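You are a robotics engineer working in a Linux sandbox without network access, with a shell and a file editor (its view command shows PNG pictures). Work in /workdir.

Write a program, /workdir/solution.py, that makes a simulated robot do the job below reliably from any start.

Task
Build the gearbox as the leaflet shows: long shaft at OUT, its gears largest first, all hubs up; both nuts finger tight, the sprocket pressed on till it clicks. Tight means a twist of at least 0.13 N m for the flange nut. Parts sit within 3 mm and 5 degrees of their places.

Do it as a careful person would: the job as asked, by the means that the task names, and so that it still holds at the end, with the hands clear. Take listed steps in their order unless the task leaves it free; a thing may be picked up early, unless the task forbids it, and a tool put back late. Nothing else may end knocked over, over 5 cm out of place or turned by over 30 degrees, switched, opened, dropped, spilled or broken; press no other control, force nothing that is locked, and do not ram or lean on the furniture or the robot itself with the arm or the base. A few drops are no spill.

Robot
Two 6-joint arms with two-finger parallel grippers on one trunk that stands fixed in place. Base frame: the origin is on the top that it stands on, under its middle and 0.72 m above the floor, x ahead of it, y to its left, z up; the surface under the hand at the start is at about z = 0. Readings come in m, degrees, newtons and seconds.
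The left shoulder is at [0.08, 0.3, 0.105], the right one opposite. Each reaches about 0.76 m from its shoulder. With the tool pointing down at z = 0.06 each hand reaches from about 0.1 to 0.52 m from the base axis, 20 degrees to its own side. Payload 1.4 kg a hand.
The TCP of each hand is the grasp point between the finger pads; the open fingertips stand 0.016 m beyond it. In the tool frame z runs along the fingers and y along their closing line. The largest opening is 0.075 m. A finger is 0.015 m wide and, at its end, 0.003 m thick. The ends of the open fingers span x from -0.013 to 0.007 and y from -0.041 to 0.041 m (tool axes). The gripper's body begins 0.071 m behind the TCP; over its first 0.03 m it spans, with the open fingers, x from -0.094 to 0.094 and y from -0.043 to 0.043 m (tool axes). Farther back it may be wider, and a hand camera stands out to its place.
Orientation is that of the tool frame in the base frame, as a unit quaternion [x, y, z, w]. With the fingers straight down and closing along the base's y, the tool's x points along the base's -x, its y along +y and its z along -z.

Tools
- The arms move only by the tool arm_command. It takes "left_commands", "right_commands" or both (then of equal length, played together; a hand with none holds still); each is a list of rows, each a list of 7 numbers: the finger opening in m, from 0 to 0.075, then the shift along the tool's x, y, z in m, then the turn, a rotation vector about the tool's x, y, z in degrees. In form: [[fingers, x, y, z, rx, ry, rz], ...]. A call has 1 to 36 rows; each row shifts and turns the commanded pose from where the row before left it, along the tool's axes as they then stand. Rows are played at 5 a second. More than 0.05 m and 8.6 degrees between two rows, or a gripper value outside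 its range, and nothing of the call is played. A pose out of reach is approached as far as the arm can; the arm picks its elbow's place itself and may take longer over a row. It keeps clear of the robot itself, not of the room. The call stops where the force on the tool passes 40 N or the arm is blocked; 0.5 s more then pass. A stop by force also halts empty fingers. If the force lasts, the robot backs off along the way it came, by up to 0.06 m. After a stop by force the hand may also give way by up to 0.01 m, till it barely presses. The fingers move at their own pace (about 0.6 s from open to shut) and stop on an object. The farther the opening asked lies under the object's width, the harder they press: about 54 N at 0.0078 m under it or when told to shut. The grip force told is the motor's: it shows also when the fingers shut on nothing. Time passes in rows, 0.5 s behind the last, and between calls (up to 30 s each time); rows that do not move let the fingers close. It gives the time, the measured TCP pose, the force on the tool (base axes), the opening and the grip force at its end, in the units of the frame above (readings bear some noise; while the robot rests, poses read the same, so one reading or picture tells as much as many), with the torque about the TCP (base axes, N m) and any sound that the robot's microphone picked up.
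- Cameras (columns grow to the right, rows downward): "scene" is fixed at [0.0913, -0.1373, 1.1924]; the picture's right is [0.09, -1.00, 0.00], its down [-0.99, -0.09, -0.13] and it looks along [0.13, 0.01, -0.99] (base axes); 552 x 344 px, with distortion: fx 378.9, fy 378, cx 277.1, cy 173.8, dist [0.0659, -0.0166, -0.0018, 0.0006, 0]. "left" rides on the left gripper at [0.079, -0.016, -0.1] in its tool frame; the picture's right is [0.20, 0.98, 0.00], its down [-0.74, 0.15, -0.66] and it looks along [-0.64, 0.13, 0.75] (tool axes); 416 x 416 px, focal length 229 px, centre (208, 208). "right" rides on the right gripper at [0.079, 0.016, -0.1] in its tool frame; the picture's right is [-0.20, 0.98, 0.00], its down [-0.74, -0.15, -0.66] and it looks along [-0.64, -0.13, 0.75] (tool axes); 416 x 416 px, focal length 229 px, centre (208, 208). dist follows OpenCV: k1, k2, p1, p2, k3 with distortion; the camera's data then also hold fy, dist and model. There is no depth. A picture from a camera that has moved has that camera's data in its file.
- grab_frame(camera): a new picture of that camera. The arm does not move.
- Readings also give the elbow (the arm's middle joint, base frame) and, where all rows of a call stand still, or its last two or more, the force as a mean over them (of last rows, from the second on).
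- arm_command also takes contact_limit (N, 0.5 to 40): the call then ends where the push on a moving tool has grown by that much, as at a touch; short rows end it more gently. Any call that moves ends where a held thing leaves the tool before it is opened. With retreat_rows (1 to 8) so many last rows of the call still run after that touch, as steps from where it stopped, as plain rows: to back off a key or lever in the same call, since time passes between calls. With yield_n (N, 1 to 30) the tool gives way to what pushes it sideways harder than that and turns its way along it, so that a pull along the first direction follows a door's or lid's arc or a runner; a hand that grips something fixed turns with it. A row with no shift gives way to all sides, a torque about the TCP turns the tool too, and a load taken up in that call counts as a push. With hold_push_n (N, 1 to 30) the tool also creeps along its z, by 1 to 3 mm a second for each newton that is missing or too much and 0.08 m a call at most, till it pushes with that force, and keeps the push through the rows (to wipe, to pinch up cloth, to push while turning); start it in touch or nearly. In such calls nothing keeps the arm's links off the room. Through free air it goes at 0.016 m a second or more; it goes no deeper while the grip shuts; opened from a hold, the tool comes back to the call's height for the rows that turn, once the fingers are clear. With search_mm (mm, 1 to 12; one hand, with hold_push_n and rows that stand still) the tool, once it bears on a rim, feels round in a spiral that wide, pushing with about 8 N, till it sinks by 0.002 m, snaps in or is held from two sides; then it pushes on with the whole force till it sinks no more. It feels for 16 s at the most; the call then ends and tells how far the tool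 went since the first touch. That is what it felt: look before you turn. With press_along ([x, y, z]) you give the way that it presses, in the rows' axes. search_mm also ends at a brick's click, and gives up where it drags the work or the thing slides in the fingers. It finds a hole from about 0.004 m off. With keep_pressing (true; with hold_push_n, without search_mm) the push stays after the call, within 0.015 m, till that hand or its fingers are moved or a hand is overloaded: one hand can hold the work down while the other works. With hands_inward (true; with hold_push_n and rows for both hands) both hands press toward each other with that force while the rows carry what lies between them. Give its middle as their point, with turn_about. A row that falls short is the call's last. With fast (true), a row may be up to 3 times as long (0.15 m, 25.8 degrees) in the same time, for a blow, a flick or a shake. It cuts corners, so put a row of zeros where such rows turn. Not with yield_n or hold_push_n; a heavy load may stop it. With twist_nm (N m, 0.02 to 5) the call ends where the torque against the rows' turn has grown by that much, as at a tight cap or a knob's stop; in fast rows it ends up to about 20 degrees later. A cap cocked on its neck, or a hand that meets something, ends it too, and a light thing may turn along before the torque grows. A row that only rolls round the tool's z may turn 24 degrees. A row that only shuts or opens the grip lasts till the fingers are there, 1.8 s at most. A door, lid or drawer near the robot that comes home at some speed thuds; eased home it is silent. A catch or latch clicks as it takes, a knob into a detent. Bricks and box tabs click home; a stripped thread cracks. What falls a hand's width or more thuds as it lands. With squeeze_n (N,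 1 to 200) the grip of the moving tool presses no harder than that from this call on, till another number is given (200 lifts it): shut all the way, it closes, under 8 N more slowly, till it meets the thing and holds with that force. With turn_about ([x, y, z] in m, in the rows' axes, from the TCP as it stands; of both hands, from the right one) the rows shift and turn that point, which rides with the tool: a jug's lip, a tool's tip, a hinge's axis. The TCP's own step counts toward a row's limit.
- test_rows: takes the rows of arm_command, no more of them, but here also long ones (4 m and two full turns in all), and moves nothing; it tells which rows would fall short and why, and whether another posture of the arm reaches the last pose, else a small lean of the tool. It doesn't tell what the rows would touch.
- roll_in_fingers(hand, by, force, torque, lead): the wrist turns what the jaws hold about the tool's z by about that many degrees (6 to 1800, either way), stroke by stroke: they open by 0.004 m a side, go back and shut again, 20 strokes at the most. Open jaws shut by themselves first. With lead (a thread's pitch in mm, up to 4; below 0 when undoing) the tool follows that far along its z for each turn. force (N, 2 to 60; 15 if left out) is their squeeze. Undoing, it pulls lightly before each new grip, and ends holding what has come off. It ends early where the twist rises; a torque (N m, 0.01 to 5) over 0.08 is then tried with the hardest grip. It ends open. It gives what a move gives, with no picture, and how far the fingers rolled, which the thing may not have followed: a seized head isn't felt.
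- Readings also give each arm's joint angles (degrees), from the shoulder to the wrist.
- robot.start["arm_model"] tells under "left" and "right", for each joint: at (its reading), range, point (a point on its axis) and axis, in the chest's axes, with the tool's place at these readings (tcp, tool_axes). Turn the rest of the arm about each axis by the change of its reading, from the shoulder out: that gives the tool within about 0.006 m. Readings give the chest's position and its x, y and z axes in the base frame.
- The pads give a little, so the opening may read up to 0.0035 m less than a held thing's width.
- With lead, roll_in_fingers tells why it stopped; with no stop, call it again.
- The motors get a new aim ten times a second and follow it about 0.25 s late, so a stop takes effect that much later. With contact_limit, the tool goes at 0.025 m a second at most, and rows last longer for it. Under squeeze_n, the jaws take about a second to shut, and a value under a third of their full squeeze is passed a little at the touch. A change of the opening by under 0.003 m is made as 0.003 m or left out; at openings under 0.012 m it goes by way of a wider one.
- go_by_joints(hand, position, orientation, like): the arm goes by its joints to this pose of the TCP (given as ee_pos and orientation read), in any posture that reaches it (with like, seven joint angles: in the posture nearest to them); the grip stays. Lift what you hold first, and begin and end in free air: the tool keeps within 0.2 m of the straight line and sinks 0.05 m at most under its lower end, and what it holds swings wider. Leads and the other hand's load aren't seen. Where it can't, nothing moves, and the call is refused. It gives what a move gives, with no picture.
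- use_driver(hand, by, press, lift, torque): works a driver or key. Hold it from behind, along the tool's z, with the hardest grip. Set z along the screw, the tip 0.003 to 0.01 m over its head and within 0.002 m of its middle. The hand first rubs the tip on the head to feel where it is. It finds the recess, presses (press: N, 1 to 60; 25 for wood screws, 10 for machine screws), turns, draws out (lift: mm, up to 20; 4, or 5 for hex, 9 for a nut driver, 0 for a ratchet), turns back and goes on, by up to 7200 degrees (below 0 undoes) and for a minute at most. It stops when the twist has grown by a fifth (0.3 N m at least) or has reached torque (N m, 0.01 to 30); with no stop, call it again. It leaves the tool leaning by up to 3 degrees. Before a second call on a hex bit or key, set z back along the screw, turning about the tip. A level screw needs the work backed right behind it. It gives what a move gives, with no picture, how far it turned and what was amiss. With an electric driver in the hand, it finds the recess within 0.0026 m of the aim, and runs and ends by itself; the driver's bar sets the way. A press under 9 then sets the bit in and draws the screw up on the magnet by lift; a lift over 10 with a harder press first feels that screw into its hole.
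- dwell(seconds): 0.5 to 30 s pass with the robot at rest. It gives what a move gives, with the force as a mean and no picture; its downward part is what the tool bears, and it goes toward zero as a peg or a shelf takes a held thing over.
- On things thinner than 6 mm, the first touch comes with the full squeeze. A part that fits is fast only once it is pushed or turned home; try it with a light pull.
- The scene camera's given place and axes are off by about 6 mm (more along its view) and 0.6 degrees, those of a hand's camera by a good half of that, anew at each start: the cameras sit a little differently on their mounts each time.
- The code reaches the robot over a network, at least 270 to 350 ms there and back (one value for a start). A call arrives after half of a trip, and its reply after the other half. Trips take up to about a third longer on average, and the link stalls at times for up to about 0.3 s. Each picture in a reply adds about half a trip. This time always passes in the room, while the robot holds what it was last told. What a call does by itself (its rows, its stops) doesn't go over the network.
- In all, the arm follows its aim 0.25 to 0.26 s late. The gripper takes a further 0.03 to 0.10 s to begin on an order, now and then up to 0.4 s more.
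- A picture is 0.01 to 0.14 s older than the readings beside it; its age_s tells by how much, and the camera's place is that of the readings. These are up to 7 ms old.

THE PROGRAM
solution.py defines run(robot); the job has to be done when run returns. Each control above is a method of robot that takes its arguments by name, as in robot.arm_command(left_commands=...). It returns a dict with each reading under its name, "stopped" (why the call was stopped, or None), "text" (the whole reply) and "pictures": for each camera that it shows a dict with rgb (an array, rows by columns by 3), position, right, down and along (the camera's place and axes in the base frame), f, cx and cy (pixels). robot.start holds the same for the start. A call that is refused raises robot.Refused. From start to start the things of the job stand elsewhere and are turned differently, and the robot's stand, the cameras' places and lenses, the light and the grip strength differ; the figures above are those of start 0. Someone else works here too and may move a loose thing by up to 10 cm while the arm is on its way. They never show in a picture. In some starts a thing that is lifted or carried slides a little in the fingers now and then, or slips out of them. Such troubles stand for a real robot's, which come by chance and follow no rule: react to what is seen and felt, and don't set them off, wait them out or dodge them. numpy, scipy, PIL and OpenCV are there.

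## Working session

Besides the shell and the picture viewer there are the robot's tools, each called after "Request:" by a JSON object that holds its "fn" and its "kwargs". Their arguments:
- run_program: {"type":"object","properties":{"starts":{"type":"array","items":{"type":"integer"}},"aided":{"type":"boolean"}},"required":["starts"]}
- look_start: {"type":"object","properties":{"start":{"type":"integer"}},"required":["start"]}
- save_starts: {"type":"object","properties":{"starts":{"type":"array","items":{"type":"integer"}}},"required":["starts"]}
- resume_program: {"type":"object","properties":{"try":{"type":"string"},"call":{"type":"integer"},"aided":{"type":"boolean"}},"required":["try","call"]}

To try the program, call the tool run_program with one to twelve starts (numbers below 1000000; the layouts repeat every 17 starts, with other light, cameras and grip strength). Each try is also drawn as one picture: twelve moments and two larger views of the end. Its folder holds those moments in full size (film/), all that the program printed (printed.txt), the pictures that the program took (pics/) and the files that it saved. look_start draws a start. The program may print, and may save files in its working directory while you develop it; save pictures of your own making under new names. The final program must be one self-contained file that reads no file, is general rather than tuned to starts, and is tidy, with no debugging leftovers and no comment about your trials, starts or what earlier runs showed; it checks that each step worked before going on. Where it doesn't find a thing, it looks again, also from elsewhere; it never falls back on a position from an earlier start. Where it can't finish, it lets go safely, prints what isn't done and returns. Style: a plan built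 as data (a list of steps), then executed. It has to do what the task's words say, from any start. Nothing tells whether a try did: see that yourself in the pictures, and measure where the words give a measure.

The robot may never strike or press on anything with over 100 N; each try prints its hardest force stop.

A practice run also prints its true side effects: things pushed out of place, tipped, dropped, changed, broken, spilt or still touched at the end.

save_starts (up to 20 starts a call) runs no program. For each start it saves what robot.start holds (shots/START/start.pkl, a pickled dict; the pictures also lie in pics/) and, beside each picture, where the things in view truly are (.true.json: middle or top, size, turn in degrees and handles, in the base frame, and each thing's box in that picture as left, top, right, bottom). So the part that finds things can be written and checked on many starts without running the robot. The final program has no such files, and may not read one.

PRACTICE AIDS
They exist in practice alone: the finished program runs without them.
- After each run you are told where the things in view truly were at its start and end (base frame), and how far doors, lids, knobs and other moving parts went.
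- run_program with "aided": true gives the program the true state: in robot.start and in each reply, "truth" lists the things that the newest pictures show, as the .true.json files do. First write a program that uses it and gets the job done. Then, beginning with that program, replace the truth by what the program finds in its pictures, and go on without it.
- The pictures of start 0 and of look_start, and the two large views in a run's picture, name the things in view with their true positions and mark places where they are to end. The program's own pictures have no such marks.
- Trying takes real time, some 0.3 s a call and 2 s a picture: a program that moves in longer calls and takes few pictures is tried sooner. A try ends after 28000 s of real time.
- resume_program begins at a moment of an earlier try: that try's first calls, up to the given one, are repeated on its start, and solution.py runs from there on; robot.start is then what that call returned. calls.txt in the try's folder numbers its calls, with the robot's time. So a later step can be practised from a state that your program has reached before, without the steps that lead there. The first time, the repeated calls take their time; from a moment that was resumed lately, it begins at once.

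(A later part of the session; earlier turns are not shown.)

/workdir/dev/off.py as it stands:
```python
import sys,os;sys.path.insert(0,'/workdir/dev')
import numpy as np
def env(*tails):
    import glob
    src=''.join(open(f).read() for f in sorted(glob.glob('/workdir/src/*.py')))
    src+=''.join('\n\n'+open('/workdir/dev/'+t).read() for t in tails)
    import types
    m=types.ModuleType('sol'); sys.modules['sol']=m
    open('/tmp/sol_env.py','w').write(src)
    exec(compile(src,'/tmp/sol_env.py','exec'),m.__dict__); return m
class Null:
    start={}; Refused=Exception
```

```bash
cd /workdir && cat src/h_handling.py
```

```text
# ------------------------------------------------------------------ handling

@dataclass(frozen=True)
class Grip:
    """The fingertips' height over a part's foot, its width there, and the turn between its pairs of flats.

    sway scales how far pictures may change the held part's lean; on a small part they hardly show it.
    """
    tip: float
    width: float
    period: float = 0.0
    sway: float = 1.0

    def doubt(self, sigmas):
        return sigmas * [self.sway, self.sway, 1, 1, 1, 1]

    def fits(self, width):
        return -4.5 * MM < width - self.width < 1.5 * MM


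GRIPS = {"bearing": Grip(5.5 * MM, 35 * MM), "long shaft": Grip(60 * MM, 15 * MM), "short shaft": Grip(40 * MM, 15 * MM),
         "bridge": Grip(2 * MM, 38 * MM, np.pi), "nut": Grip(5.5 * MM, 15 * MM, 60 * DEG, 0.25), "sprocket": Grip(6.5 * MM, 27 * MM),
         **{name: Grip(12 * MM, 26 * MM) for name in TEETH}}
TILTS = np.r_[0:46:5, -6:-43:-6] * DEG
ALL_ROUND = np.arange(0, 360, 15) * DEG
WIDE_SPARE, SPARE, CLOSE_FIT, EMPTY = np.array([24, 16, 8, 6]) * MM
WAY_OUT, HIGHEST_DROP = (0.015, 0.035, 0.06), 0.035
ATTITUDES = list(itertools.product(np.arange(-24, 25, 12) * DEG, np.arange(-40, 69, 4) * DEG, np.array([0, 90, -90]) * DEG, (0, 3 * MM, 6 * MM)))
DIP, SLIDE_FORCE = 3 * MM, 4.5
FRESH_GRIP = np.array([0.7 * DEG, 1.5 * DEG, 0.7 * DEG, MM, 0.4 * MM, MM])


def grasp_pose(kind, foot, yaw, tilt):
    """The tool's pose on an upright part with its foot there."""
    axes = tool_axes(yaw, tilt)
    return frame(axes, foot + (GRIPS[kind].tip + TIP_BEYOND * np.cos(tilt) + TIP_HALF * abs(np.sin(tilt))) * Z - axes @ PINCH)


def poke_pose(arm, point, attitude):
    """The tool's pose with the shut fingertips at a point; an attitude is a turn, tilt and roll, and how far they stop short."""
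    yaw, tilt, roll, short = attitude
    outward = heading(point - arm.foot)
    axes = tool_axes(outward + yaw, tilt) @ turn(roll * Z)
    return frame(axes, point - short * level(outward) - axes @ FINGERTIP)


def shortfall(pose, hull):
    """How far the hand must be raised to stay just clear of the bench."""
    return max(MM - (carry(pose, hull[:, :3])[:, 2] - 1.25 * hull[:, 3]).min(), 0)


def backed(pose, distance):
    return shifted(pose, -distance * pose[:3, 2])


def tilt_cost(tilt):
    return 1.5 * tilt + 5 * max(tilt - 25 * DEG, 0) if tilt >= 0 else 0.5 - 3 * tilt


def yaw_of(tool):
    return heading(tool[:3, 1]) - np.pi / 2


def tilt_against(local):
    """The tool's tilt that has a thing upright, given the thing's pose in the tool's frame."""
    return np.arctan2(-local[0, 2], -local[2, 2])


@dataclass(frozen=True)
class Grasp:
    cost: float
    arm: Arm
    yaw: float
    tilt: float


@dataclass(frozen=True)
class Berth:
    """Where a part is taken or left: its foot, the straight way up from there, and the tool's possible headings."""
    foot: np.ndarray
    rise: float
    yaws: np.ndarray
    spare: float = SPARE
    sunk: float = 0.0
    tilts: tuple = (-np.pi, np.pi)


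class Handler(Scout):
    """Picks parts up, puts them down, and slides them within reach."""

    def __init__(self, robot):
        super().__init__(robot)
        self.failures = []

    def misgiving(self, arm, point, yaw):
        """A cost for coming at a point the way that has failed there."""
        return sum(3 * np.exp(-(wrap(yaw - way) / (30 * DEG)) ** 2) for who, where, way in self.failures
                   if who is arm and length(where - point) < 0.02)

    def berth_of(self, thing):
        period = GRIPS[thing.kind].period
        across = heading(thing.pose[:3, 0]) + np.pi / 2
        yaws = across + np.arange(0, 2 * np.pi - 0.01, period) if period else ALL_ROUND
        return Berth(thing.position, 0.025, yaws)

    def best_grasp(self, arm, thing, berth, tilt):
        """The best heading of the tool at a berth, or None."""
        if not berth.tilts[0] <= tilt <= berth.tilts[1]:
            return None
        hull, solids = hull_balls(arm.side, GRIPS[thing.kind].width + berth.spare), self.solids(thing)
        outward, best = heading(berth.foot - arm.linkage.base), None
        for yaw in sorted(berth.yaws, key=lambda yaw: abs(wrap(yaw - outward))):
            pose = grasp_pose(thing.kind, berth.foot, yaw, tilt)
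            cost = 0.6 * abs(wrap(yaw - outward)) + tilt_cost(tilt) + self.misgiving(arm, berth.foot, yaw)
            slack = min(arm.slack(pose), arm.slack(shifted(pose, berth.rise * Z)))
            if slack < 2 * DEG or best and cost > best.cost:
                continue
            column = self.column(arm, shifted(pose, berth.rise * Z), 0.16)
            if column is None:
                continue
            gap = self.clearance(arm, pose, hull, solids) + berth.sunk
            if gap > 0.002:
                gap = min(gap, *(self.clearance(arm, above, hull, solids) for above in column[::2]))
            cost += max(0.018 - gap, 0) ** 2 / 0.008 ** 2 + max(6 * DEG - slack, 0) / (4 * DEG)
            if gap > 0.002 and (not best or cost < best.cost):
                best = Grasp(cost, arm, yaw, tilt)
        return best

    def best_pair(self, arm, thing, source, target):
        """The cheapest grasp at one berth and its counterpart at the other, or None."""
        pairs = []
        for tilt in TILTS:
            leave = self.best_grasp(arm, thing, target, tilt)
            take = leave and self.best_grasp(arm, thing, source, tilt)
            if take:
                pairs.append((take, leave))
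        return min(pairs, key=lambda pair: pair[0].cost + pair[1].cost, default=None)

    def pick(self, thing, grasp):
        arm, grip = grasp.arm, GRIPS[thing.kind]
        offset = grasp.yaw - heading(thing.pose[:3, 0])

        def goal(height=0.0):
            yaw = heading(thing.pose[:3, 0]) + offset if grip.period else grasp.yaw
            return shifted(grasp_pose(thing.kind, thing.position, yaw, grasp.tilt), height * Z)

        self.park(self.other(arm))
        self.failures.append((arm, thing.position, grasp.yaw))
        arm.opening = grip.width + SPARE
        clear = thing.shape.tall - grip.tip
        self.travel(arm, arm.lifted(goal(), goal(clear + 0.055)[2, 3]))
        self.belief.loosen(thing.slot, ON_TABLE * [0, 0, 1, 1, 1, 0])
        self.confirm(arm, thing)
        arm.settle(arm.lifted(goal(), goal(clear + 0.008)[2, 3]), 1.5 * MM, 2)
        self.confirm(arm, thing, hidden=True)
        arm.settle(goal(), 1.2 * MM, 5)
        arm.set_opening(0)
        misjudged = not grip.fits(arm.width)
        if misjudged:  # too wide means that the tips met a flange, too narrow that they slid off the top
            thing.local = shifted(thing.local, (4 if arm.width > grip.width else -3) * MM * Z)
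            arm.set_opening(grip.width + SPARE)
            arm.settle(goal(), MM, 5)
        self.close_on(arm, thing)
        self.belief.loosen(thing.slot, sigmas_of(0, 0, 0, 2.5 * misjudged))
        self.failures.pop()

    def confirm(self, arm, thing, hidden=False):
        """Makes sure that a part is still there, and notes where neighbours have got to."""
        believed, there = thing.position, self.look(arm, thing)[0]
        thing.known = there = hidden if there is None else there
        if not there or any(self.seen.get(part) is False and not part.parent for part in self.parts):
            self.discover(arm)
        if not thing.known:
            self.misplace(thing)
        if not thing.known or not there and length(thing.position - believed) > 8 * MM:
            raise Trouble(f"the {thing.kind} is not where it was")

    def shut_on(self, arm, thing, fits):
        if arm.opening:
            arm.set_opening(0)
        if not fits(arm.width):
            if thing.dropped:
                self.misplace(thing)
            raise Trouble(f"the fingers did not close on the {thing.kind} as they should")
        arm.held = thing

    def close_on(self, arm, thing):
        """Grips an upright part, which centres it between the fingers and turns its flats to them."""
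        grip = GRIPS[thing.kind]
        self.shut_on(arm, thing, grip.fits)
        yaw, own = yaw_of(arm.pose), heading(thing.pose[:3, 0])
        own -= wrap(own + np.pi / 2 - yaw, grip.period) if grip.period else 0
        pinch = carry(arm.pose, PINCH)
        foot = thing.position - level(yaw + np.pi / 2) * ((thing.position - pinch) @ level(yaw + np.pi / 2))
        thing.put(arm, inverse(arm.pose) @ upright(foot, own), grip.doubt(FRESH_GRIP))

    def holding(self, arm, foot, yaw):
        """The tool's pose that has the held part upright with its foot there."""
        pose = inverse(arm.held.local)
        return upright(foot, yaw - yaw_of(pose)) @ pose

    def pitched(self, arm, pitch):
        """The tool's pose that has the held part pitched about the closing line, just touching the bench at the origin."""
        pose, shape = frame(turn(pitch * Y)) @ self.holding(arm, 0 * Z, 0), arm.held.shape
        part = pose @ arm.held.local
        return shifted(pose, -shape.middle(part) * [1, 1, 0] - carry(part, shape.rims)[:, 2].min() * Z)

    def let_go(self, arm, parent, local, sigmas, opening=None):
        thing, arm.held = arm.held, None
        arm.set_opening(opening or GRIPS[thing.kind].width + CLOSE_FIT)
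        thing.put(parent, local, sigmas)

    def free_spots(self, thing, arms):
        """Places on the table that these arms reach and that leave the most room round the thing."""
        own, solids = np.array(thing.shape.solids) * MM, self.solids(thing)
        balls = np.c_[carry(upright(0.005 * Z, heading(thing.pose[:3, 0])), own[:, :3] * [1, 1, 0]), own[:, 2]]
        spots = []
        for spot in itertools.product(np.arange(0.14, 0.48, 0.02), np.arange(-0.5, 0.51, 0.02), [0.0]):
            reaches = [length((spot - arm.linkage.base)[:2]) for arm in arms]
            if min(reaches) > NEAREST and max(reaches) < 0.48 and self.leaflet_gaps(balls[:, :3] + spot).min() > 0.11:
                room = gaps(balls + [*spot, 0], solids)
                if room > 0.012:
                    spots.append((0.2 * max(max(reaches), 0.36) + max(0.24 - min(reaches), 0) - room + 0.02 * length(spot - thing.position), spot))
        roomy = [spot for _, spot in sorted(spots)]
        return spaced(roomy, 10) + spaced(sorted(roomy, key=lambda spot: length(spot - arms[-1].foot)), 6)

    def fetch(self, thing, arm, target):
        """Gets the thing into this arm's hand, by way of the table if it can't take it as the target needs."""
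        for _ in range(6):
            source = self.berth_of(thing)
            direct = self.best_pair(arm, thing, source, target)
            cost, detour = total(direct) - 2.0, None
            for giver in self.arms if cost > 1.0 and not (direct and thing.shape.slender) else ():
                if all(self.best_grasp(giver, thing, source, tilt) is None for tilt in TILTS):
                    continue
                for spot in self.free_spots(thing, [arm, giver]):
                    stage = Berth(spot, 0.025, source.yaws)
                    onward = self.best_pair(arm, thing, stage, target)
                    there = total(onward) < cost and self.best_pair(giver, thing, source, stage)
                    if there and total(onward) + total(there) / 2 < cost:
                        cost, detour = total(onward) + total(there) / 2, (spot, *there)
                        if total(onward) < 3.0:
                            break
            if detour:
                spot, take, leave = detour
                self.pick(thing, take)
                self.put_down(take.arm, upright(spot, leave.yaw))
                take.arm.follow([shifted(take.arm.pose, 0.025 * Z)])
            elif direct:
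                self.pick(thing, direct[0])
                return direct[1]
            elif thing.shape.slender or not self.slide(thing):
                break
        raise Trouble(f"found no way to take the {thing.kind}")

    def slide_ends(self, arm, thing):
        """Where straight and free slides could end, the best place to take the thing from first."""
        own, solids, yaws, ends = thing.solids(), self.solids(thing), self.berth_of(thing).yaws, []
        for angle in heading(arm.foot - thing.position) + np.arange(0, 360, 18) * DEG:
            for count in range(1, 11):
                shift = 0.02 * count * level(angle)
                balls, end = np.c_[own[:, :2] + shift[:2], np.full(len(own), 0.005), own[:, 2]], thing.position + shift
                if gaps(balls, solids) < 0.008 or (self.leaflet_gaps(balls[:, :3]) - balls[:, 3]).min() < 0.01:
                    break
                if count % 2 == 0:
                    grasps = (self.best_grasp(arm, thing, Berth(end, 0.025, yaws), tilt) for tilt in TILTS[2:10:2])
                    cost = min((grasp.cost for grasp in grasps if grasp), default=10 + 40 * length(end - arm.foot))
                    ends.append((cost + 10 * length(shift), end))
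        return [end for _, end in sorted(ends, key=lambda entry: entry[0])]

    def slide_attitude(self, arm, thing, end):
        """The most upright attitude of the shut fingers that leaves room all the way, or None."""
        hull, solids = hull_balls(arm.side, 0), self.solids(thing)
        points = np.linspace(thing.position, end, 2 + int(length(end - thing.position) / 0.02)) + (thing.shape.tall - DIP) * Z

        def awkwardness(attitude):
            yaw, tilt, roll, short = attitude
            strain = 8 * max(4 * DEG - arm.slack(poke_pose(arm, points[0], attitude)), 0)
            return abs(tilt - 15 * DEG) + abs(yaw) + short / MM * 5 * DEG + strain + self.misgiving(arm, thing.position, roll)

        for attitude in sorted(ATTITUDES, key=awkwardness):
            poses = [poke_pose(arm, point, attitude) for point in points]
            if all(arm.slack(pose) > 0.5 * DEG and self.clearance(arm, pose, hull, solids) > 0.005 for pose in poses):
                columns = [self.column(arm, pose, 0.16) for pose in (poses[0], poses[-1])]
                if all(columns) and all(self.clearance(arm, pose, hull, solids) > 0.005 for column in columns for pose in column):
                    return attitude
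        return None

    def slide(self, thing):
        """Draws a part that can't be gripped nearer, with the fingertips in its bore; tells whether there was a way."""
        arm = min(self.arms, key=lambda arm: length(arm.foot - thing.position))
        ways = ((end, self.slide_attitude(arm, thing, end)) for end in self.slide_ends(arm, thing)[:25])
        end, attitude = next((way for way in ways if way[1]), (None, None))
        if not attitude:
            return False

        def over(foot, height):
            pose = poke_pose(arm, foot + (thing.shape.tall - DIP) * Z, attitude)
            return arm.lifted(pose, pose[2, 3] + height) if height else pose

        self.park(self.other(arm))
        self.failures.append((arm, thing.position, attitude[2]))
        arm.opening = 0.0
        self.travel(arm, over(thing.position, 0.06))
        self.belief.loosen(thing.slot, ON_TABLE * [0, 0, 1, 1, 1, 0])
        for height in (0.025, 0.012):
            self.confirm(arm, thing, hidden=height < 0.02)
            arm.settle(over(thing.position, height), 2 * MM, 3)
        self.confirm(arm, thing, hidden=True)
        track = thing.position + np.outer(np.linspace(0, 1, 6 + int(length(end - thing.position) / 0.004)) ** 2, end - thing.position)
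        poses = [arm.linkage.pushing(over(foot, 0), -SLIDE_FORCE * Z) for foot in track]
        arm.follow([over(track[0], 0), poses[0]], 4 * MM, 2)
        arm.follow(poses + [over(end, 0), over(end, 0.015), over(end, 0.06)], 0.01)
        thing.put(None, upright(end, heading(thing.pose[:3, 0])), sigmas_of(0.3, 5, 8, 0.3))
        self.confirm(arm, thing)
        return True

    def put_down(self, arm, place, pitch=0.0, spare=SPARE):
        """Sets the held part on the bench; one that is not upright there has to be found again."""
        thing = arm.held

        def goal(height):
            return shifted(place @ self.pitched(arm, pitch), height * Z)

        self.travel(arm, arm.lifted(goal(0), goal(0.02)[2, 3]))
        for _ in range(1 + thing.shape.slender):
            self.look(arm, thing)
            arm.settle(goal(0.008), MM, 2)
        arm.follow([goal(height) for height in (0.003, 0, -0.002, -0.003)])
        rest = upright(thing.shape.middle(thing.pose) * [1, 1, 0], heading(thing.pose[:3, 0]))
        self.let_go(arm, None, rest, sigmas_of(0.3, 30 if thing.fallen else 3, 4, 0.3), arm.width + spare)
        thing.fallen, thing.known = False, abs(pitch) < 10 * DEG

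    def room_behind(self, arm, pose, hull, solids):
        """The least clearance at a pose and on the way out from it, first along the fingers and then up."""
        poses = [pose] + [backed(pose, distance) for distance in WAY_OUT]
        column = min(map(arm.slack, poses)) > 2.5 * DEG and self.column(arm, poses[-1], 0.17)
        return min(self.clearance(arm, pose, hull, solids) for pose in poses + column[2::2]) if column else -np.inf

    def landings(self, arm, hull):
        """Places to let go of the held part at, with its pitch and the tool's pose there; the most upright come first.

        A shaft must stand or lie. Other parts topple onto their foot, or else are stood on edge: in between, they
        would rock back and go over. A part that stays down points its foot outward.
        """
        thing, shaft, options = arm.held, arm.held.shape.slender, []
        toppling = np.arctan2(thing.shape.solids[0][2] * MM, thing.shape.centre) - 4 * DEG
        pitches = [pitch for pitch in np.arange(-180, 181, 90 if shaft else 4) * DEG if shaft or not toppling < abs(pitch) < 90 * DEG]
        spots = self.free_spots(thing, [self.arm, arm]) + (self.free_spots(thing, [arm]) if arm is not self.arm else [])
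        for pitch in pitches:
            pose = self.pitched(arm, pitch)
            drop = shortfall(pose, hull)
            if pose[2, 2] < -0.2 and drop <= (0 if shaft and not pitch else HIGHEST_DROP):
                for (rank, spot), yaw in itertools.product(enumerate(spots), ALL_ROUND):
                    aside = wrap(yaw - heading(spot - arm.foot))
                    cost = abs(pitch) + 7 * drop + 0.01 * rank + 0.02 * abs(aside) + 0.15 * np.sin(pitch) * np.cos(aside)
                    place = upright(spot + drop * Z, yaw)
                    options.append((cost, place, pitch, place @ pose))
        return [option[1:] for option in sorted(options, key=lambda option: option[0])]

    def set_aside(self, arm):
        """Puts what the hand holds, if anything, on a free spot of the bench, as nearly upright as the arm can turn it."""
        thing = arm.held
        if not thing:
            return
        hull, solids = hull_balls(arm.side, min(arm.width + WIDE_SPARE, OPEN)), self.solids(thing)
        body = np.c_[carry(thing.local, thing.shape.rims), np.full(len(thing.shape.rims), 0.011)]
        for place, pitch, pose in self.landings(arm, hull):
            if (arm.slack(pose) > 4 * DEG and self.column(arm, pose, 0.17)
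                    and self.room_behind(arm, pose, np.vstack([hull, body]), solids) > 4 * MM):
                self.put_down(arm, place, pitch, WIDE_SPARE)
                return arm.follow([backed(arm.pose, distance) for distance in WAY_OUT], 0.015)
        raise Trouble(f"found no place to put the {thing.kind} down")


def spaced(spots, count):
    """The first few spots that lie well apart."""
    chosen = []
    for spot in map(np.array, spots):
        if len(chosen) < count and all(length(spot - other) > 0.035 for other in chosen):
            chosen.append(spot)
    return chosen


def total(pair):
    return pair[0].cost + pair[1].cost if pair else np.inf
```

```bash
cd /workdir && grep -nE "DROP|inspect|pick_fallen|put_down|PRINT|~~|CRASH|^==" runs/037_start24/log.txt | cut -c1-250 | head -70
```

```text
48:== bearing on the OUT side 189.4 call 62
53:  78 put_down [260.   0.   0.] yaw -60 pitch 0 tilt 23
64:== bearing on the IN side 308.1 call 106
69:  124 put_down [260.   0.   0.] yaw -60 pitch 0 tilt 1
73:   ~~ 138 {'heard': 'thud'} None [ 379.2 -259.1  166. ] [1.7 0.3 0.4] [ 9.7 -7.6]
74:DROP bearing in [ 377.6 -260.5   -0.2] true [ 395. -265.] z[16. 27.] tilt 0 yaw -118.0
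75:PRINT bearing on the IN side: injected drop
84:  152 inspect bearing at [ 381.6 -260.   150.8] -> True fallen True lean 0 [ 372.  -275.5   16.9] true [ 357. -282.] z[11. 22.] tilt 180 yaw 147.0
87:   !! 162 pick_fallen the fingers did not close on the bearing as they should
88:PRINT bearing on the IN side: the fingers did not close on the bearing as they should
96:  174 inspect bearing at [ 372.2 -275.4   11.7] -> True fallen True lean 1 [ 372.2 -275.5   17.1] true [ 357. -282.] z[11. 22.] tilt 180 yaw 147.0
99:   ~~ 182 {'stopped in row 2 (right hand)': 'the force on the tool passed its limit at 45 N (the readings are from after the stop); the'} stopped in row 2 (right hand): the force on the tool passed its limit  [ 360.9 -276.3   44. ] [-1.9  0.6  0.6
100:   !! 182 pick_fallen the right arm was stopped: stopped in row 2 (right hand): the force on the tool passed its limit at 45 N (the readings are from after the stop); the commanded pose is now the measured one
101:PRINT bearing on the IN side: the right arm was stopped: stopped in row 2 (right hand): the force on the tool passed its limit at 45 N (the readings are from after the stop); the commanded pose is now the measured one
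104:   ~~ 197 {'stopped in row 1 (right hand)': 'the force on the tool passed its limit at 40 N (the readings are from after the stop); the'} stopped in row 1 (right hand): the force on the tool passed its limit  [ 345.9 -263.6   47. ] [-1.5  0.3  1.
105:   !! 197 pick_fallen the fingers did not close on the bearing as they should
106:PRINT bearing on the IN side: the fingers did not close on the bearing as they should
114:  209 inspect bearing at [ 372.  -275.4   12. ] -> True fallen True lean 1 [ 372.1 -275.6   17.2] true [ 357. -282.] z[11. 22.] tilt 180 yaw 147.0
117:   ~~ 216 {'stopped in row 2 (right hand)': 'the force on the tool passed its limit at 46 N (the readings are from after the stop); the'} stopped in row 2 (right hand): the force on the tool passed its limit  [ 365.7 -285.6   45.7] [-2.4  1.3  1.
118:   !! 216 pick_fallen the right arm was stopped: stopped in row 2 (right hand): the force on the tool passed its limit at 46 N (the readings are from after the stop); the commanded pose is now the measured one
119:PRINT bearing on the IN side: the right arm was stopped: stopped in row 2 (right hand): the force on the tool passed its limit at 46 N (the readings are from after the stop); the commanded pose is now the measured one
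122:   ~~ 229 {'stopped in row 3 (right hand)': 'the force on the tool passed its limit at 42 N (the readings are from after the stop); the'} stopped in row 3 (right hand): the force on the tool passed its limit  [ 362.1 -277.2   41.6] [-1.7 -0.6  0.
123:   !! 229 pick_fallen the right arm was stopped: stopped in row 3 (right hand): the force on the tool passed its limit at 42 N (the readings are from after the stop); the commanded pose is now the measured one
124:PRINT bearing on the IN side: the right arm was stopped: stopped in row 3 (right hand): the force on the tool passed its limit at 42 N (the readings are from after the stop); the commanded pose is now the measured one
127:   !! 245 pick_fallen what was taken for the bearing does not come up
128:PRINT bearing on the IN side: what was taken for the bearing does not come up
137:  259 inspect bearing at [ 372.  -275.6   12. ] -> True fallen True lean 1 [ 372.9 -275.4   17.4] 
140:   ~~ 268 {'stopped in row 3 (right hand)': 'the force on the tool passed its limit at 43 N (the readings are from after the stop); the'} stopped in row 3 (right hand): the force on the tool passed its limit  [ 362.  -270.9   46.8] [-1.1  1.   1.
141:   !! 268 pick_fallen the right arm was stopped: stopped in row 3 (right hand): the force on the tool passed its limit at 43 N (the readings are from after the stop); the commanded pose is now the measured one
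142:PRINT bearing on the IN side: the right arm was stopped: stopped in row 3 (right hand): the force on the tool passed its limit at 43 N (the readings are from after the stop); the commanded pose is now the measured one
145:   !! 284 pick_fallen the fingers did not close on the bearing as they should
146:PRINT bearing on the IN side: the fingers did not close on the bearing as they should
154:  296 inspect bearing at [ 373.3 -275.4   11.7] -> True fallen True lean 0 [ 373.2 -275.7   16.9] 
157:   ~~ 304 {'stopped in row 3 (right hand)': 'the force on the tool passed its limit at 43 N (the readings are from after the stop); the'} stopped in row 3 (right hand): the force on the tool passed its limit  [ 365.1 -283.9   45.3] [-1.6  0.3  1.
158:   !! 304 pick_fallen the right arm was stopped: stopped in row 3 (right hand): the force on the tool passed its limit at 43 N (the readings are from after the stop); the commanded pose is now the measured one
159:PRINT bearing on the IN side: the right arm was stopped: stopped in row 3 (right hand): the force on the tool passed its limit at 43 N (the readings are from after the stop); the commanded pose is now the measured one
162:   ~~ 316 {'stopped in row 2 (right hand)': 'the force on the tool passed its limit at 51 N (the readings are from after the stop); the'} stopped in row 2 (right hand): the force on the tool passed its limit  [ 349.9 -280.    46.4] [-0.8 -0.3  0.
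163:   !! 316 pick_fallen the right arm was stopped: stopped in row 2 (right hand): the force on the tool passed its limit at 51 N (the readings are from after the stop); the commanded pose is now the measured one
164:PRINT bearing on the IN side: the right arm was stopped: stopped in row 2 (right hand): the force on the tool passed its limit at 51 N (the readings are from after the stop); the commanded pose is now the measured one
167:   !! 333 pick_fallen what was taken for the bearing does not come up
168:PRINT bearing on the IN side: what was taken for the bearing does not come up
177:  346 inspect bearing at [ 373.  -275.6   12. ] -> True fallen True lean 1 [ 372.8 -275.5   17.1] true [ 358. -282.] z[11. 22.] tilt 180 yaw 81.0
180:   ~~ 354 {'stopped in row 2 (right hand)': 'the force on the tool passed its limit at 46 N (the readings are from after the stop); the'} stopped in row 2 (right hand): the force on the tool passed its limit  [ 362.2 -285.3   44.8] [-2.6  0.6  1.
181:   !! 354 pick_fallen the right arm was stopped: stopped in row 2 (right hand): the force on the tool passed its limit at 46 N (the readings are from after the stop); the commanded pose is now the measured one
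182:PRINT bearing on the IN side: the right arm was stopped: stopped in row 2 (right hand): the force on the tool passed its limit at 46 N (the readings are from after the stop); the commanded pose is now the measured one
185:   ~~ 369 {'stopped in row 2 (right hand)': 'the force on the tool passed its limit at 44 N (the readings are from after the stop); the'} stopped in row 2 (right hand): the force on the tool passed its limit  [ 357.9 -270.    45.7] [-1.3 -0.9  1.
186:   !! 369 pick_fallen the right arm was stopped: stopped in row 2 (right hand): the force on the tool passed its limit at 44 N (the readings are from after the stop); the commanded pose is now the measured one
187:PRINT bearing on the IN side: the right arm was stopped: stopped in row 2 (right hand): the force on the tool passed its limit at 44 N (the readings are from after the stop); the commanded pose is now the measured one
188:PRINT gave up on the bearing on the IN side
189:PRINT Not done: bearing on the IN side, short shaft on the IN side, long shaft on the OUT side, small red gear on the IN side, large red gear on the OUT side, small yellow gear on the IN side, large yellow gear on the OUT side, large blue gear on
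```

View /workdir/runs/037_start24/film.png

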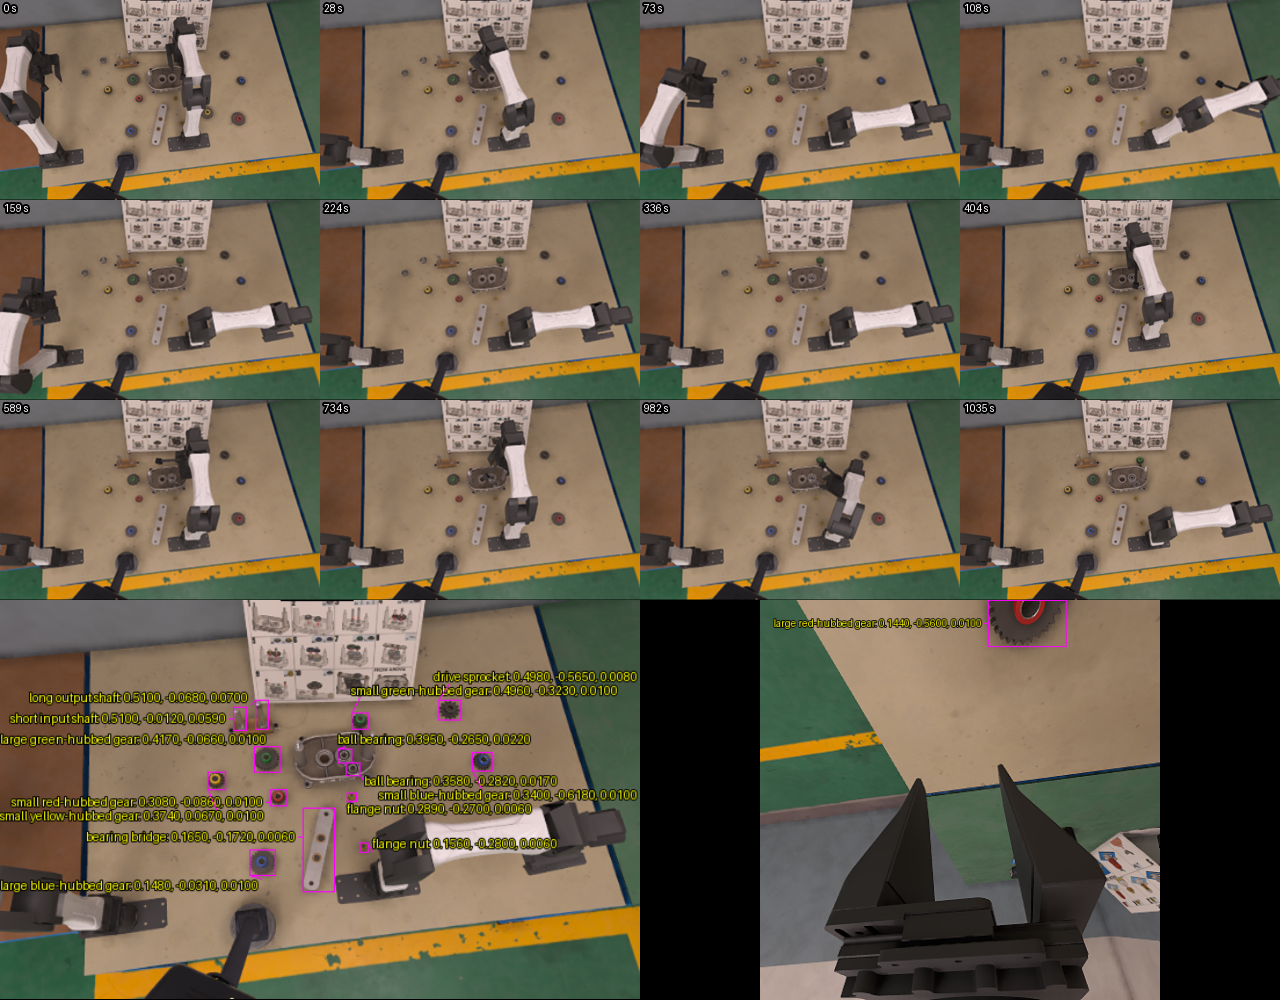

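```bash
cd /workdir && sed -n 56,100p runs/037_start24/log.txt | cut -c1-220; cat dev/sh.py; cat src/g_search.py
```

```text
  91 close_on right bearing w 33.8 tilt 0 yaw 60 at [260.3  -0.6   0.2]
  93 look r29 [True] bearing [  1.4  -0.5 -52.5   1.7 -20.6  45. ] at [ 410.7 -252.6   44.7] true [ 396. -261.] z[44. 56.] tilt 1 yaw -118.0
  97 look r30 [True] bearing [  0.3   0.3 -52.2  -0.7 -24.4  28.5] at [ 408.5 -256.4   28.3] true [ 394. -265.] z[28. 39.] tilt 1 yaw -117.0
  100 look r31 [True] bearing [  0.1   0.1 -52.4   0.2 -25.3  29.4] at [ 409.6 -257.2   29.2] true [ 395. -265.] z[28. 40.] tilt 1 yaw -118.0
  101 push aim 19.6 got [  0.1  -0.1 -52.4   0.2 -25.3  23. ] F [-0.3  1.1  0.9]
  102 push aim 13.6 got [  0.1  -0.2 -52.4   0.7 -24.5  21.1] F [1.3 0.4 4.1]
  106 look r32 [True] bearing [  0.2  -0.4 -52.7   0.  -25.   16.9] at [ 409.1 -257.1   16.7] true [ 395. -265.] z[16. 27.] tilt 0 yaw -118.0
  106 lies_home True
== bearing on the IN side 308.1 call 106
  109 look l33 [True] bearing [  0.    0.1  -1.4  84.8 422.9   0.2] at [483.1 192.9  -0.1] true [484. 180.] z[ 0. 11.] tilt 0 yaw -108.0
  112 look l34 [True] bearing [ -0.    0.2  -1.4  84.6 422.    0.2] at [482.9 192.1  -0.2] true [484. 180.] z[ 0. 11.] tilt 0 yaw -108.0
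  118 close_on left bearing w 33.8 tilt 0 yaw -15 at [482.5 190.8  -0.2]
  120 look l35 [True] bearing [   0.5   -0.   -45.7 -140.1  233.7   21.9] at [262.9  -1.4  21.5] true [256.  -6.] z[20. 32.] tilt 1 yaw -153.0
  124 put_down [260.   0.   0.] yaw -60 pitch 0 tilt 1
  131 look r36 [True] bearing [   0.1    0.   -46.3 -141.2  233.6    0.4] at [261.7  -1.4   0.1] true [254.  -6.] z[ 0. 11.] tilt 0 yaw -153.0
  134 look r37 [True] bearing [   0.1    0.1  -46.2 -141.4  233.6    0.5] at [261.5  -1.4   0.2] true [254.  -6.] z[ 0. 11.] tilt 0 yaw -153.0
  136 close_on right bearing w 33.4 tilt 0 yaw 60 at [260.1  -0.6   0.2]
   ~~ 138 {'heard': 'thud'} None [ 379.2 -259.1  166. ] [1.7 0.3 0.4] [ 9.7 -7.6]
DROP bearing in [ 377.6 -260.5   -0.2] true [ 395. -265.] z[16. 27.] tilt 0 yaw -118.0
PRINT bearing on the IN side: injected drop
  148 look r38 [] 
  148 adopt large yellow gear True [ 211.9 -410.1]
  148 adopt sprocket True [ 519.9 -556.1]
  150 look r39 [] 
  150 adopt long shaft True [520.4 -56.9]
  150 adopt small green gear True [ 508.4 -310.9]
  152 look r40 [] 
  152 adopt small red gear True [316.9 -82.1]
  152 inspect bearing at [ 381.6 -260.   150.8] -> True fallen True lean 0 [ 372.  -275.5   16.9] true [ 357. -282.] z[11. 22.] tilt 180 yaw 147.0
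  154 look r41 [True] bearing [  0.1   0.3  -1.3 -37.8 -42.5  12.1] at [ 372.1 -275.4   11.8] true [ 357. -282.] z[11. 22.] tilt 180 yaw 147.0
  156 look r42 [True] bearing [  0.1   0.2  -1.3 -37.7 -42.5  12. ] at [ 372.2 -275.4   11.7] true [ 357. -282.] z[11. 22.] tilt 180 yaw 147.0
   !! 162 pick_fallen the fingers did not close on the bearing as they should
PRINT bearing on the IN side: the fingers did not close on the bearing as they should
  170 look r43 [] 
  170 adopt small red gear True [317.9 -82.6]
  172 look r44 [] 
  172 adopt large yellow gear True [ 212.5 -409.3]
  174 look r45 [] 
  174 adopt bridge True [ 176.9 -168.3]
  174 adopt large blue gear True [158.9 -32.3]
  174 inspect bearing at [ 372.2 -275.4   11.7] -> True fallen True lean 1 [ 372.2 -275.5   17.1] true [ 357. -282.] z[11. 22.] tilt 180 yaw 147.0
  176 look r46 [True] bearing [ -0.1   0.4  -1.3 -37.5 -42.5  12.2] at [ 372.3 -275.4   11.9] true [ 357. -282.] z[11. 22.] tilt 180 yaw 147.0
  179 look r47 [True] bearing [ -0.2   0.3  -1.3 -37.2 -42.5  12.1] at [ 372.7 -275.4   11.7] true [ 357. -282.] z[11. 22.] tilt 180 yaw 147.0
   ~~ 182 {'stopped in row 2 (right hand)': 'the force on the tool passed its limit at 45 N (the readings are from after the stop); the'} stopped in row 2 (right hand): the force on the tool passed its limit  [ 360.9 -27
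   !! 182 pick_fallen the right arm was stopped: stopped in row 2 (right hand): the force on the tool passed its limit at 45 N (the readings are from after the stop); the commanded pose is now the measured one
"""sh.py run:idx[:thing] ... -> mosaic of hand pictures with overlays"""
from off import *
import u,pickle,glob,cv2
os.chdir('/tmp'); globals().update({k:v for k,v in vars(env()).items() if not k.startswith('__')})
_c={}
def shots(run):
    if run not in _c:
        d='/workdir/runs/'+run
        S=pickle.load(open(d+'/shots.pkl','rb'))
        fs=sorted([f for f in glob.glob(d+'/pics/*.png') if 'scene' not in f and '/000_' not in f],key=lambda f:int(os.path.basename(f).split('_')[0]))
        assert len(fs)==len(S),(len(fs),len(S))
        for s,f in zip(S,fs): s['file']=f
        _c[run]=S
    return _c[run]
def viewof(s):
    p=u.loadpic(s['file']); v=View(p); v.pose=s['cam']; v.hide_gripper(s['tool'],s['width']); v.rgb=p['rgb']; return v
def solids_of(s,*but):
    out=[]
    for k,p in enumerate(s['poses']):
        if p is None or k in but: continue
        t=Thing(Belief(),KINDS[k]); t.local=p; out.append(t.solids())
    return np.vstack(out)
def draw(s,ks,half=60,scale=4,poses=None,lines=True):
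    v=viewof(s); poses=poses or s['poses']
    c=np.int32(v.project(carry(poses[ks[0]],[0,0,SHAPES[KINDS[ks[0]]].tall/2 if SHAPES[KINDS[ks[0]]].solids else 0]))) if half<208 else np.array([208,208])
    c=np.clip(c,half,416-half); o=c-half
    im=cv2.resize(v.rgb[o[1]:o[1]+2*half,o[0]:o[0]+2*half],None,fx=scale,fy=scale,interpolation=cv2.INTER_CUBIC)
    im=np.uint8(255*(im/255.)**.8)
    if lines:
      for k in ks:
        px=Outline(v,SHAPES[KINDS[k]].lying if lean_of(poses[k])>.35 else SHAPES[KINDS[k]],poses[k],solids_of(s,k)).lay(np.zeros(6))[0]
        for p in px: cv2.circle(im,tuple(np.int32((p-o)*scale)),1,(0,255,255) if k else (255,0,255),-1)
    return im
if __name__=='__main__':
    n,half,scale=int(sys.argv[1]),int(sys.argv[2]),float(sys.argv[3]); ims=[]
    for a in sys.argv[4:]:
        run,i,*k=a.split(':'); s=shots(run)[int(i)-1]
        ks=[int(x) for x in k if x!='n'] or [x for x,_ in s['seen'][1:2]]+[0]
        ims.append(draw(s,ks,half,scale,lines='n' not in k))
    u.mosaic(ims,n)


# -------------------------------------------------------------------- search

PART_KINDS = list(dict.fromkeys(KINDS[3:]))


def window_of(shape):
    """How far a thing may be from where the votes put it."""
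    return sigmas_of(0.5, 2 if shape.period >= np.pi else 30 * bool(shape.period), 2, 1)


def has_room(shape, pose, solids):
    """False for a shaft that would pass through something there, as where the housing's rim is taken for one."""
    spine = carry(pose, np.outer(np.linspace(0.008, shape.tall - 0.008, 20), Z))
    return not shape.slender or gaps(np.c_[spine, np.zeros(len(spine))], solids) > MM


@dataclass(frozen=True)
class Outlook:
    """A pose of a hand, its camera's view from there, and how well that shows each cell of the bench."""
    arm: Arm
    pose: np.ndarray
    view: View
    quality: np.ndarray


class Scout(Room):
    """Finds the housing, the leaflet and the parts with the hands' cameras."""

    def __init__(self, robot):
        super().__init__(robot)
        self.cells, self.outlooks, self.mistakes = None, [], []

    def draw_in(self, arm, inward=0.0, tilt=10 * DEG):
        """Lifts the hand and draws it toward the arm's foot, which needs no knowledge of the room."""
        goal = arm.poised(-np.sign(arm.foot[1]) * inward, NEAREST, tilt=tilt)
        up = self.column(arm, arm.pose, 0.19)
        arm.follow(up + self.sweep(arm, up[-1], goal) + [goal])
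        arm.learn_trail(0.9)

    def spot_housing(self, arm):
        """Goes through a new picture for the housing, allowing that the camera looks higher or lower than told."""
        view, shape = self.picture(arm), self.housing.shape
        believed, outward = view.pose, level(heading(arm.pose[:3, 3] - arm.foot))
        for pitch in np.array([0, 4, -4]) * DEG:
            view.pose = twisted(believed, np.r_[np.cross(Z, outward) * pitch, 0, 0, 0])
            for _, pose in candidates([Overhead(view, arm.foot + 0.36 * outward, 0.3, 0.004)], shape, 5):
                match = Outline(view, shape, pose, []).match(np.diag(sigmas_of(4, 4, 8, 15) ** 2))
                if match and match.share > 0.65 and match.count > 300:
                    seen = believed @ inverse(view.pose) @ twisted(pose, match.twist)
                    guess = upright(seen[:3, 3] * [1, 1, 0], heading(seen[:3, 0]))
                    half_turn = upright([0, 0, 0], np.pi * (guess[0, 0] < 0))
                    self.housing.put(None, guess @ half_turn, sigmas_of(0.02, 10, 100, 0.1))
                    information = np.diag(sigmas_of(1, 1, 6, 6) ** -2)
                    self.belief.update(self.housing.slope_against(arm.camera), self.MATCH_NOISE, information,
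                                       information @ twist_between(guess, seen))
                    return True
        return False

    def find_housing(self):
        for arm in self.arms:
            self.draw_in(arm, 10 * DEG)
        for tilt, inward, arm in itertools.product((10, 22), (10, 40, -20, 65), self.arms):
            self.draw_in(arm, inward * DEG, tilt * DEG)
            if self.spot_housing(arm):
                return
        raise Trouble("found no housing")

    def find_leaflet(self, views):
        """Goes through views of the housing, with their poses in its frame, for the leaflet behind it."""
        overheads = [Overhead(view, [0.22, 0], 0.45, 0.004) for view in views]
        for score, pose in candidates(overheads, self.leaflet.shape, 20, np.arange(-21, 22, 1.5) * DEG):
            if score > 0.3 and LEAFLET_ZONE < pose[0, 3] < BENCH_BACK * MM:
                return self.leaflet.put(self.housing, pose, np.zeros(6))

    def stand_before(self, arm, back, roll):
        """Takes the hand that far before the housing, rolled by so many degrees, if there is room."""
        toward = self.housing.position - arm.foot
        pose = arm.poised(heading(toward), max(length(toward) - back, NEAREST), roll * DEG, 10 * DEG)
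        if pose is None or self.clearance(arm, pose, self.hull(arm), self.solids()) < 0.015:
            return False
        self.travel(arm, pose)
        return True

    def get_bearings(self, arm, stops):
        """Learns how the arm errs from looks at the housing; gives the views that showed it, in its frame."""
        self.park(self.other(arm))
        views = []
        for stop in stops:
            if self.stand_before(arm, *stop) and self.look(arm, self.housing)[0]:
                views.append(self.view.posed(inverse(self.housing.pose) @ self.view.pose))
                if self.leaflet.known:
                    self.discover(arm)
        return views

    def vacant(self, point, view, *but):
        """Whether a part could stand there, in plain sight."""
        x, y, _ = carry(inverse(self.housing.pose), point) / MM
        sight = np.linspace(point, view.eye, 30)
        return (BENCH_FRONT < x < BENCH_BACK and abs(y) < BENCH_HALF and self.leaflet_gaps(sight).min() > 0.005
                and gaps(np.array([[*point[:2], 0.008, 0]]), self.solids(*but)) > 0.006)

    def likeness(self, shape, pose, vote):
        """How much the last picture looks like a thing of that shape there."""
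        score = vote * self.view.paint_match(shape, pose)
        if shape.teeth and score > 0.2:
            score *= 2 * self.view.teeth_match(shape, pose)
        match = score > 0.2 and Outline(self.view, shape, pose, self.solids(self.rack, *self.parts)).match(np.diag(window_of(shape) ** 2))
        return score * match.share ** 2 if match and match.count >= 14 else 0.0

    def discover(self, arm):
        """Goes through the last picture for parts that are not known to be where it shows them."""
        view, found = self.view, []
        overhead = Overhead(view, view.aim, 0.26, 0.002)
        for kind in PART_KINDS:
            for vote, pose in candidates([overhead], SHAPES[kind], 8):
                pose = shifted(pose, ("shaft" in kind) * RACK_FOOT * MM * Z)
                found.append((self.likeness(SHAPES[kind], pose, vote), kind, pose))
        for score, kind, pose in sorted(found, key=lambda entry: -entry[0]):
            spot = pose[:3, 3]
            rival = max((other for other, name, at in found if name != kind and length(at[:3, 3] - spot) < 0.02), default=0)
            astray = [part for part in self.parts if part.kind == kind and not self.seen.get(part) and not (part.dropped and "shaft" in kind) and
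                      (not part.known or not part.parent and length(part.position - spot) < 0.16)]
            if score > max(0.2, rival + 0.06) and astray:
                if score > rival + 0.3:
                    self.forget_others(kind, spot)
                part = min(astray, key=lambda part: (not part.known or length(part.position - spot) > 0.03, part.known))
                if self.vacant(spot, view, part, *[self.rack] * ("shaft" in kind)) and not (part.dropped and self.distrust(part, pose) < 1):
                    self.adopt(arm, part, pose)
        shafts = self.named("long shaft"), self.named("short shaft")
        if not self.rack.known and all(shaft.known for shaft in shafts):
            first, second = (shaft.position * [1, 1, 0] for shaft in shafts)
            self.rack.put(None, upright((first + second) / 2, heading(second - first) - np.pi / 2), sigmas_of(0.05, 3, 10, 0.2))

    def forget_others(self, kind, spot):
        """Forgets a loose part of another kind that was believed to stand there."""
        for part in self.parts:
            if part.kind != kind and not part.parent and not part.fallen and length(part.position - spot) < 0.02:
                part.local, part.known = np.eye(4), False

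    def adopt(self, arm, part, pose):
        window = window_of(part.shape)
        part.put(None, pose, sigmas_of(0.3, window[2] / DEG, 100, 0.3))
        self.seen[part] = part.known = bool(self.sight(arm, self.view, part, window))
        part.fallen = False
        self.view.pose = arm.camera.pose

    def coverage(self, view, points, solids):
        """How well a view shows a part at each of these points."""
        sight = view.eye - points
        quality = np.clip((0.48 - length(sight)) / 0.12, 0, 1) * np.clip((sight[:, 2] / length(sight) - 0.45) / 0.25, 0, 1)
        for offset in (X, -X, Y, -Y):
            near = np.flatnonzero(quality)
            if len(near):
                quality[near] *= view.shows(view.project(points[near] + 0.03 * offset))
        near = np.flatnonzero(quality)
        quality[near] *= ~hidden_by(points[near], view.eye, solids, -0.008)
        quality[near] *= self.leaflet_gaps(np.linspace(points[near], view.eye, 12)).min(0) > 0.005
        return quality

    def plan_outlooks(self):
        """Lists the poses from which a hand can look at the bench, with what each would show."""
        grid = itertools.product(range(BENCH_FRONT + 20, BENCH_BACK - 10, 30), range(30 - BENCH_HALF, BENCH_HALF, 30), [10])
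        cells, solids = carry(self.housing.pose, np.array(list(grid)) * MM), self.solids(*self.parts)
        self.cells = np.array([cell for cell in cells if self.leaflet_gaps(cell) > 0.02 and gaps(np.array([[*cell, 0]]), solids) > 0.01])
        for arm in self.arms:
            blank, hull = View(self.robot.start["pictures"][arm.side]).posed(arm.camera.pose), hull_balls(arm.side, OPEN)
            blank.hide_gripper(arm.pose, OPEN)
            for swing, reach, roll in itertools.product(np.arange(-130, 131, 15) * DEG, np.arange(0.18, 0.55, 0.07), np.arange(-90, 91, 45) * DEG):
                pose = arm.poised(swing, reach, roll)
                if pose is not None and self.clearance(arm, pose, hull, solids) > 0.03:
                    view = blank.posed(pose @ arm.camera.local)
                    self.outlooks.append(Outlook(arm, pose, view, self.coverage(view, self.cells, solids)))

    def effort(self, outlook):
        arm, other = outlook.arm, self.other(outlook.arm)
        twist = twist_between(arm.pose, outlook.pose)
        return 1 + length(twist[:3]) / 5 + length(twist[3:]) + (other.miss(self.rests[other]) > 0.03) / 2

    def look_from(self, outlook):
        """Goes there and looks for parts; tells whether it got there."""
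        arm = outlook.arm
        try:
            self.park(self.other(arm))
            arm.opening = OPEN
            self.travel(arm, outlook.pose)
        except Trouble:
            return False
        self.look(arm)
        self.discover(arm)
        return True

    def relief(self, part, grid):
        """The least and the most height at which a fallen part could rest on each cell."""
        solids = np.vstack([thing.solids() for thing in self.known(part, self.leaflet)])
        broad = solids[(solids[:, 2] > 0.015) | (solids[:, 4] < 0.04)] + [0, 0, 0, 0, 0.01]
        tops = heights(grid, self.solids(part, self.rack), -4 * MM) + np.float32(self.leaflet_gaps(grid + 0.02 * Z) < -0.005)
        return tops, heights(grid, broad, 4 * MM)

    def misplace(self, part):
        """Notes that a part is not as it was believed to be."""
        part.known = False
        self.mistakes.append((part, part.pose))

    def distrust(self, part, pose):
        """A factor for a find that has proved wrong before, or that is the other shaft."""
        poses = [wrong for thing, wrong in self.mistakes if thing is part and part.dropped]
        poses += 3 * [other.pose for other in self.parts if other is not part and other.shape.slender and part.shape.slender]
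        return 0.8 ** sum(length((wrong - pose)[:2, 3]) < 0.02 and wrong[:3, 2] @ pose[:3, 2] > 0.9 for wrong in poses)

    def inspect(self, part, point):
        """Looks at a place from three sides for a part that may lie any way up."""
        solids, shape, views, eyes, taken = self.solids(part), part.shape.lying, [], [], []
        spots = point * [1, 1, 0] + np.array(list(itertools.product(*[np.arange(-2, 3) * 0.02] * 2, [0.02])))
        spots[:, 2] += heights(spots, solids, 0.008)
        worths = [self.coverage(outlook.view, spots, solids).mean() / self.effort(outlook) ** 0.3 for outlook in self.outlooks]
        while len(views) < 3 and len(eyes) < 6 and not part.known:
            apart = [min([1, *(length(outlook.view.eye - eye) / 0.15 for eye in eyes)]) for outlook in self.outlooks]
            outlook = self.outlooks[np.argmax(np.multiply(worths, apart))]
            eyes.append(outlook.view.eye)
            if self.look_from(outlook):
                views.append(self.view)
                taken += [other.shape.middle(other.pose) for other in self.parts if self.seen.get(other) and not other.parent]
        if part.known or not views or not part.may_have_fallen:
            return
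        overheads = [Overhead(view, point, 0.09 + shape.tall / 2, 2 * MM + shape.tall / 150) for view in views]
        found = []
        for vote, pose in fallen_candidates(overheads, shape, *self.relief(part, overheads[0].grid), 24):
            if fallen_paint(views, shape, pose) > 0.1 and all(length(shape.middle(pose) - middle) > 0.01 for middle in taken):
                likeness, pose = fit_fallen(views, shape, pose, solids)
                found.append((vote * likeness * self.distrust(part, pose) * has_room(shape, pose, solids), pose))
        score, pose = max(found, key=lambda entry: entry[0], default=(0, None))
        if score > 0.2:
            if part.kind == "bearing" and pose[2, 2] < 0:
                pose = pose @ frame(DOWN, shape.tall * Z)
            middle = shape.middle(pose)
            rest = bedded(shape, pose, heights(middle, solids[solids[:, 4] < middle[2]], 0) if part.kind == "nut" else 0.0)
            part.put(None, *((pose, sigmas_of(4, 4, 4, 3)) if rest is None else (rest, sigmas_of(1, 4, 4, 0.7))))
            part.dropped, part.fallen = True, part.leaning or not shape.slender

    def hunches(self, part):
        """Places in the last picture that look somewhat like the part, upright or fallen."""
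        view, shape = self.view, part.shape.lying
        if not part.may_have_fallen:
            found = candidates([Overhead(view, view.aim, 0.26, 0.002)], shape, 2)
            return [pose[:3, 3] for vote, pose in found if vote > 0.28 and self.vacant(pose[:3, 3], view)]
        overhead = Overhead(view, view.aim, 0.26, 3 * MM)
        tops, supports = self.relief(part, overhead.grid)
        found = fallen_candidates([overhead], shape, tops, 0 * supports, 12)
        return [shape.middle(pose) for vote, pose in found if vote * fallen_paint([view], shape, pose) > 0.5
                and self.vacant(shape.middle(pose) * [1, 1, 0], view)]

    def survey_bench(self, chances, looks):
        """Looks again and again where the chances left are best; yields after each look."""
        outlooks = list(self.outlooks)
        for _ in range(looks):
            outlook = outlooks.pop(int(np.argmax([chances @ outlook.quality / self.effort(outlook) for outlook in outlooks])))
            if self.look_from(outlook):
                chances = chances * (1 - 0.9 * self.coverage(self.view, self.cells, self.solids(*self.parts)))
                yield

    def search(self, part, around=None):
        """Looks for a part where it was lost, at what looks like it on the bench, and in the housing."""
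        inspected, chances = [], np.ones(len(self.cells))

        def follow_up(points):
            for point in points:
                if not part.known and all(length((point - other)[:2]) > 0.05 for other in inspected):
                    inspected.append(point)
                    self.inspect(part, point)
            return part.known

        if around is not None:
            chances = np.exp(-length(self.cells - around * [1, 1, 0]) / 0.1)
            if follow_up([around] + [self.housing.position] * int(length((around - self.housing.position)[:2]) < 0.14)):
                return
        for _ in self.survey_bench(chances, 22):
            if part.known or len(inspected) < 8 and follow_up(self.hunches(part)[:2]):
                return
        follow_up(carry(self.housing.pose, np.array([[0, 0, 0], [0.08, 0.07, 0], [0.08, -0.07, 0]])))

    def survey(self):
        self.find_housing()
        for arm in self.arms:
            self.choose_rest(arm)
        for stops in (((0.12, 0), (0.06, 0), (0.04, 25), (0.06, -25)), ((0.15, 15), (0.15, -15), (0.02, 40), (0.02, -40))):
            views = self.get_bearings(self.arm, stops)
            if len(views) > 1:
                self.find_leaflet(views)
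            if self.leaflet.known:
                break
        else:
            raise Trouble("the hand's camera does not show the housing with a leaflet behind it")
        self.get_bearings(self.other(self.arm), ((0.2, 0), (0.17, 25), (0.2, -25)))
        self.plan_outlooks()
        for _ in self.survey_bench(np.ones(len(self.cells)), 16):
            if all(part.known for part in self.parts):
                break
```

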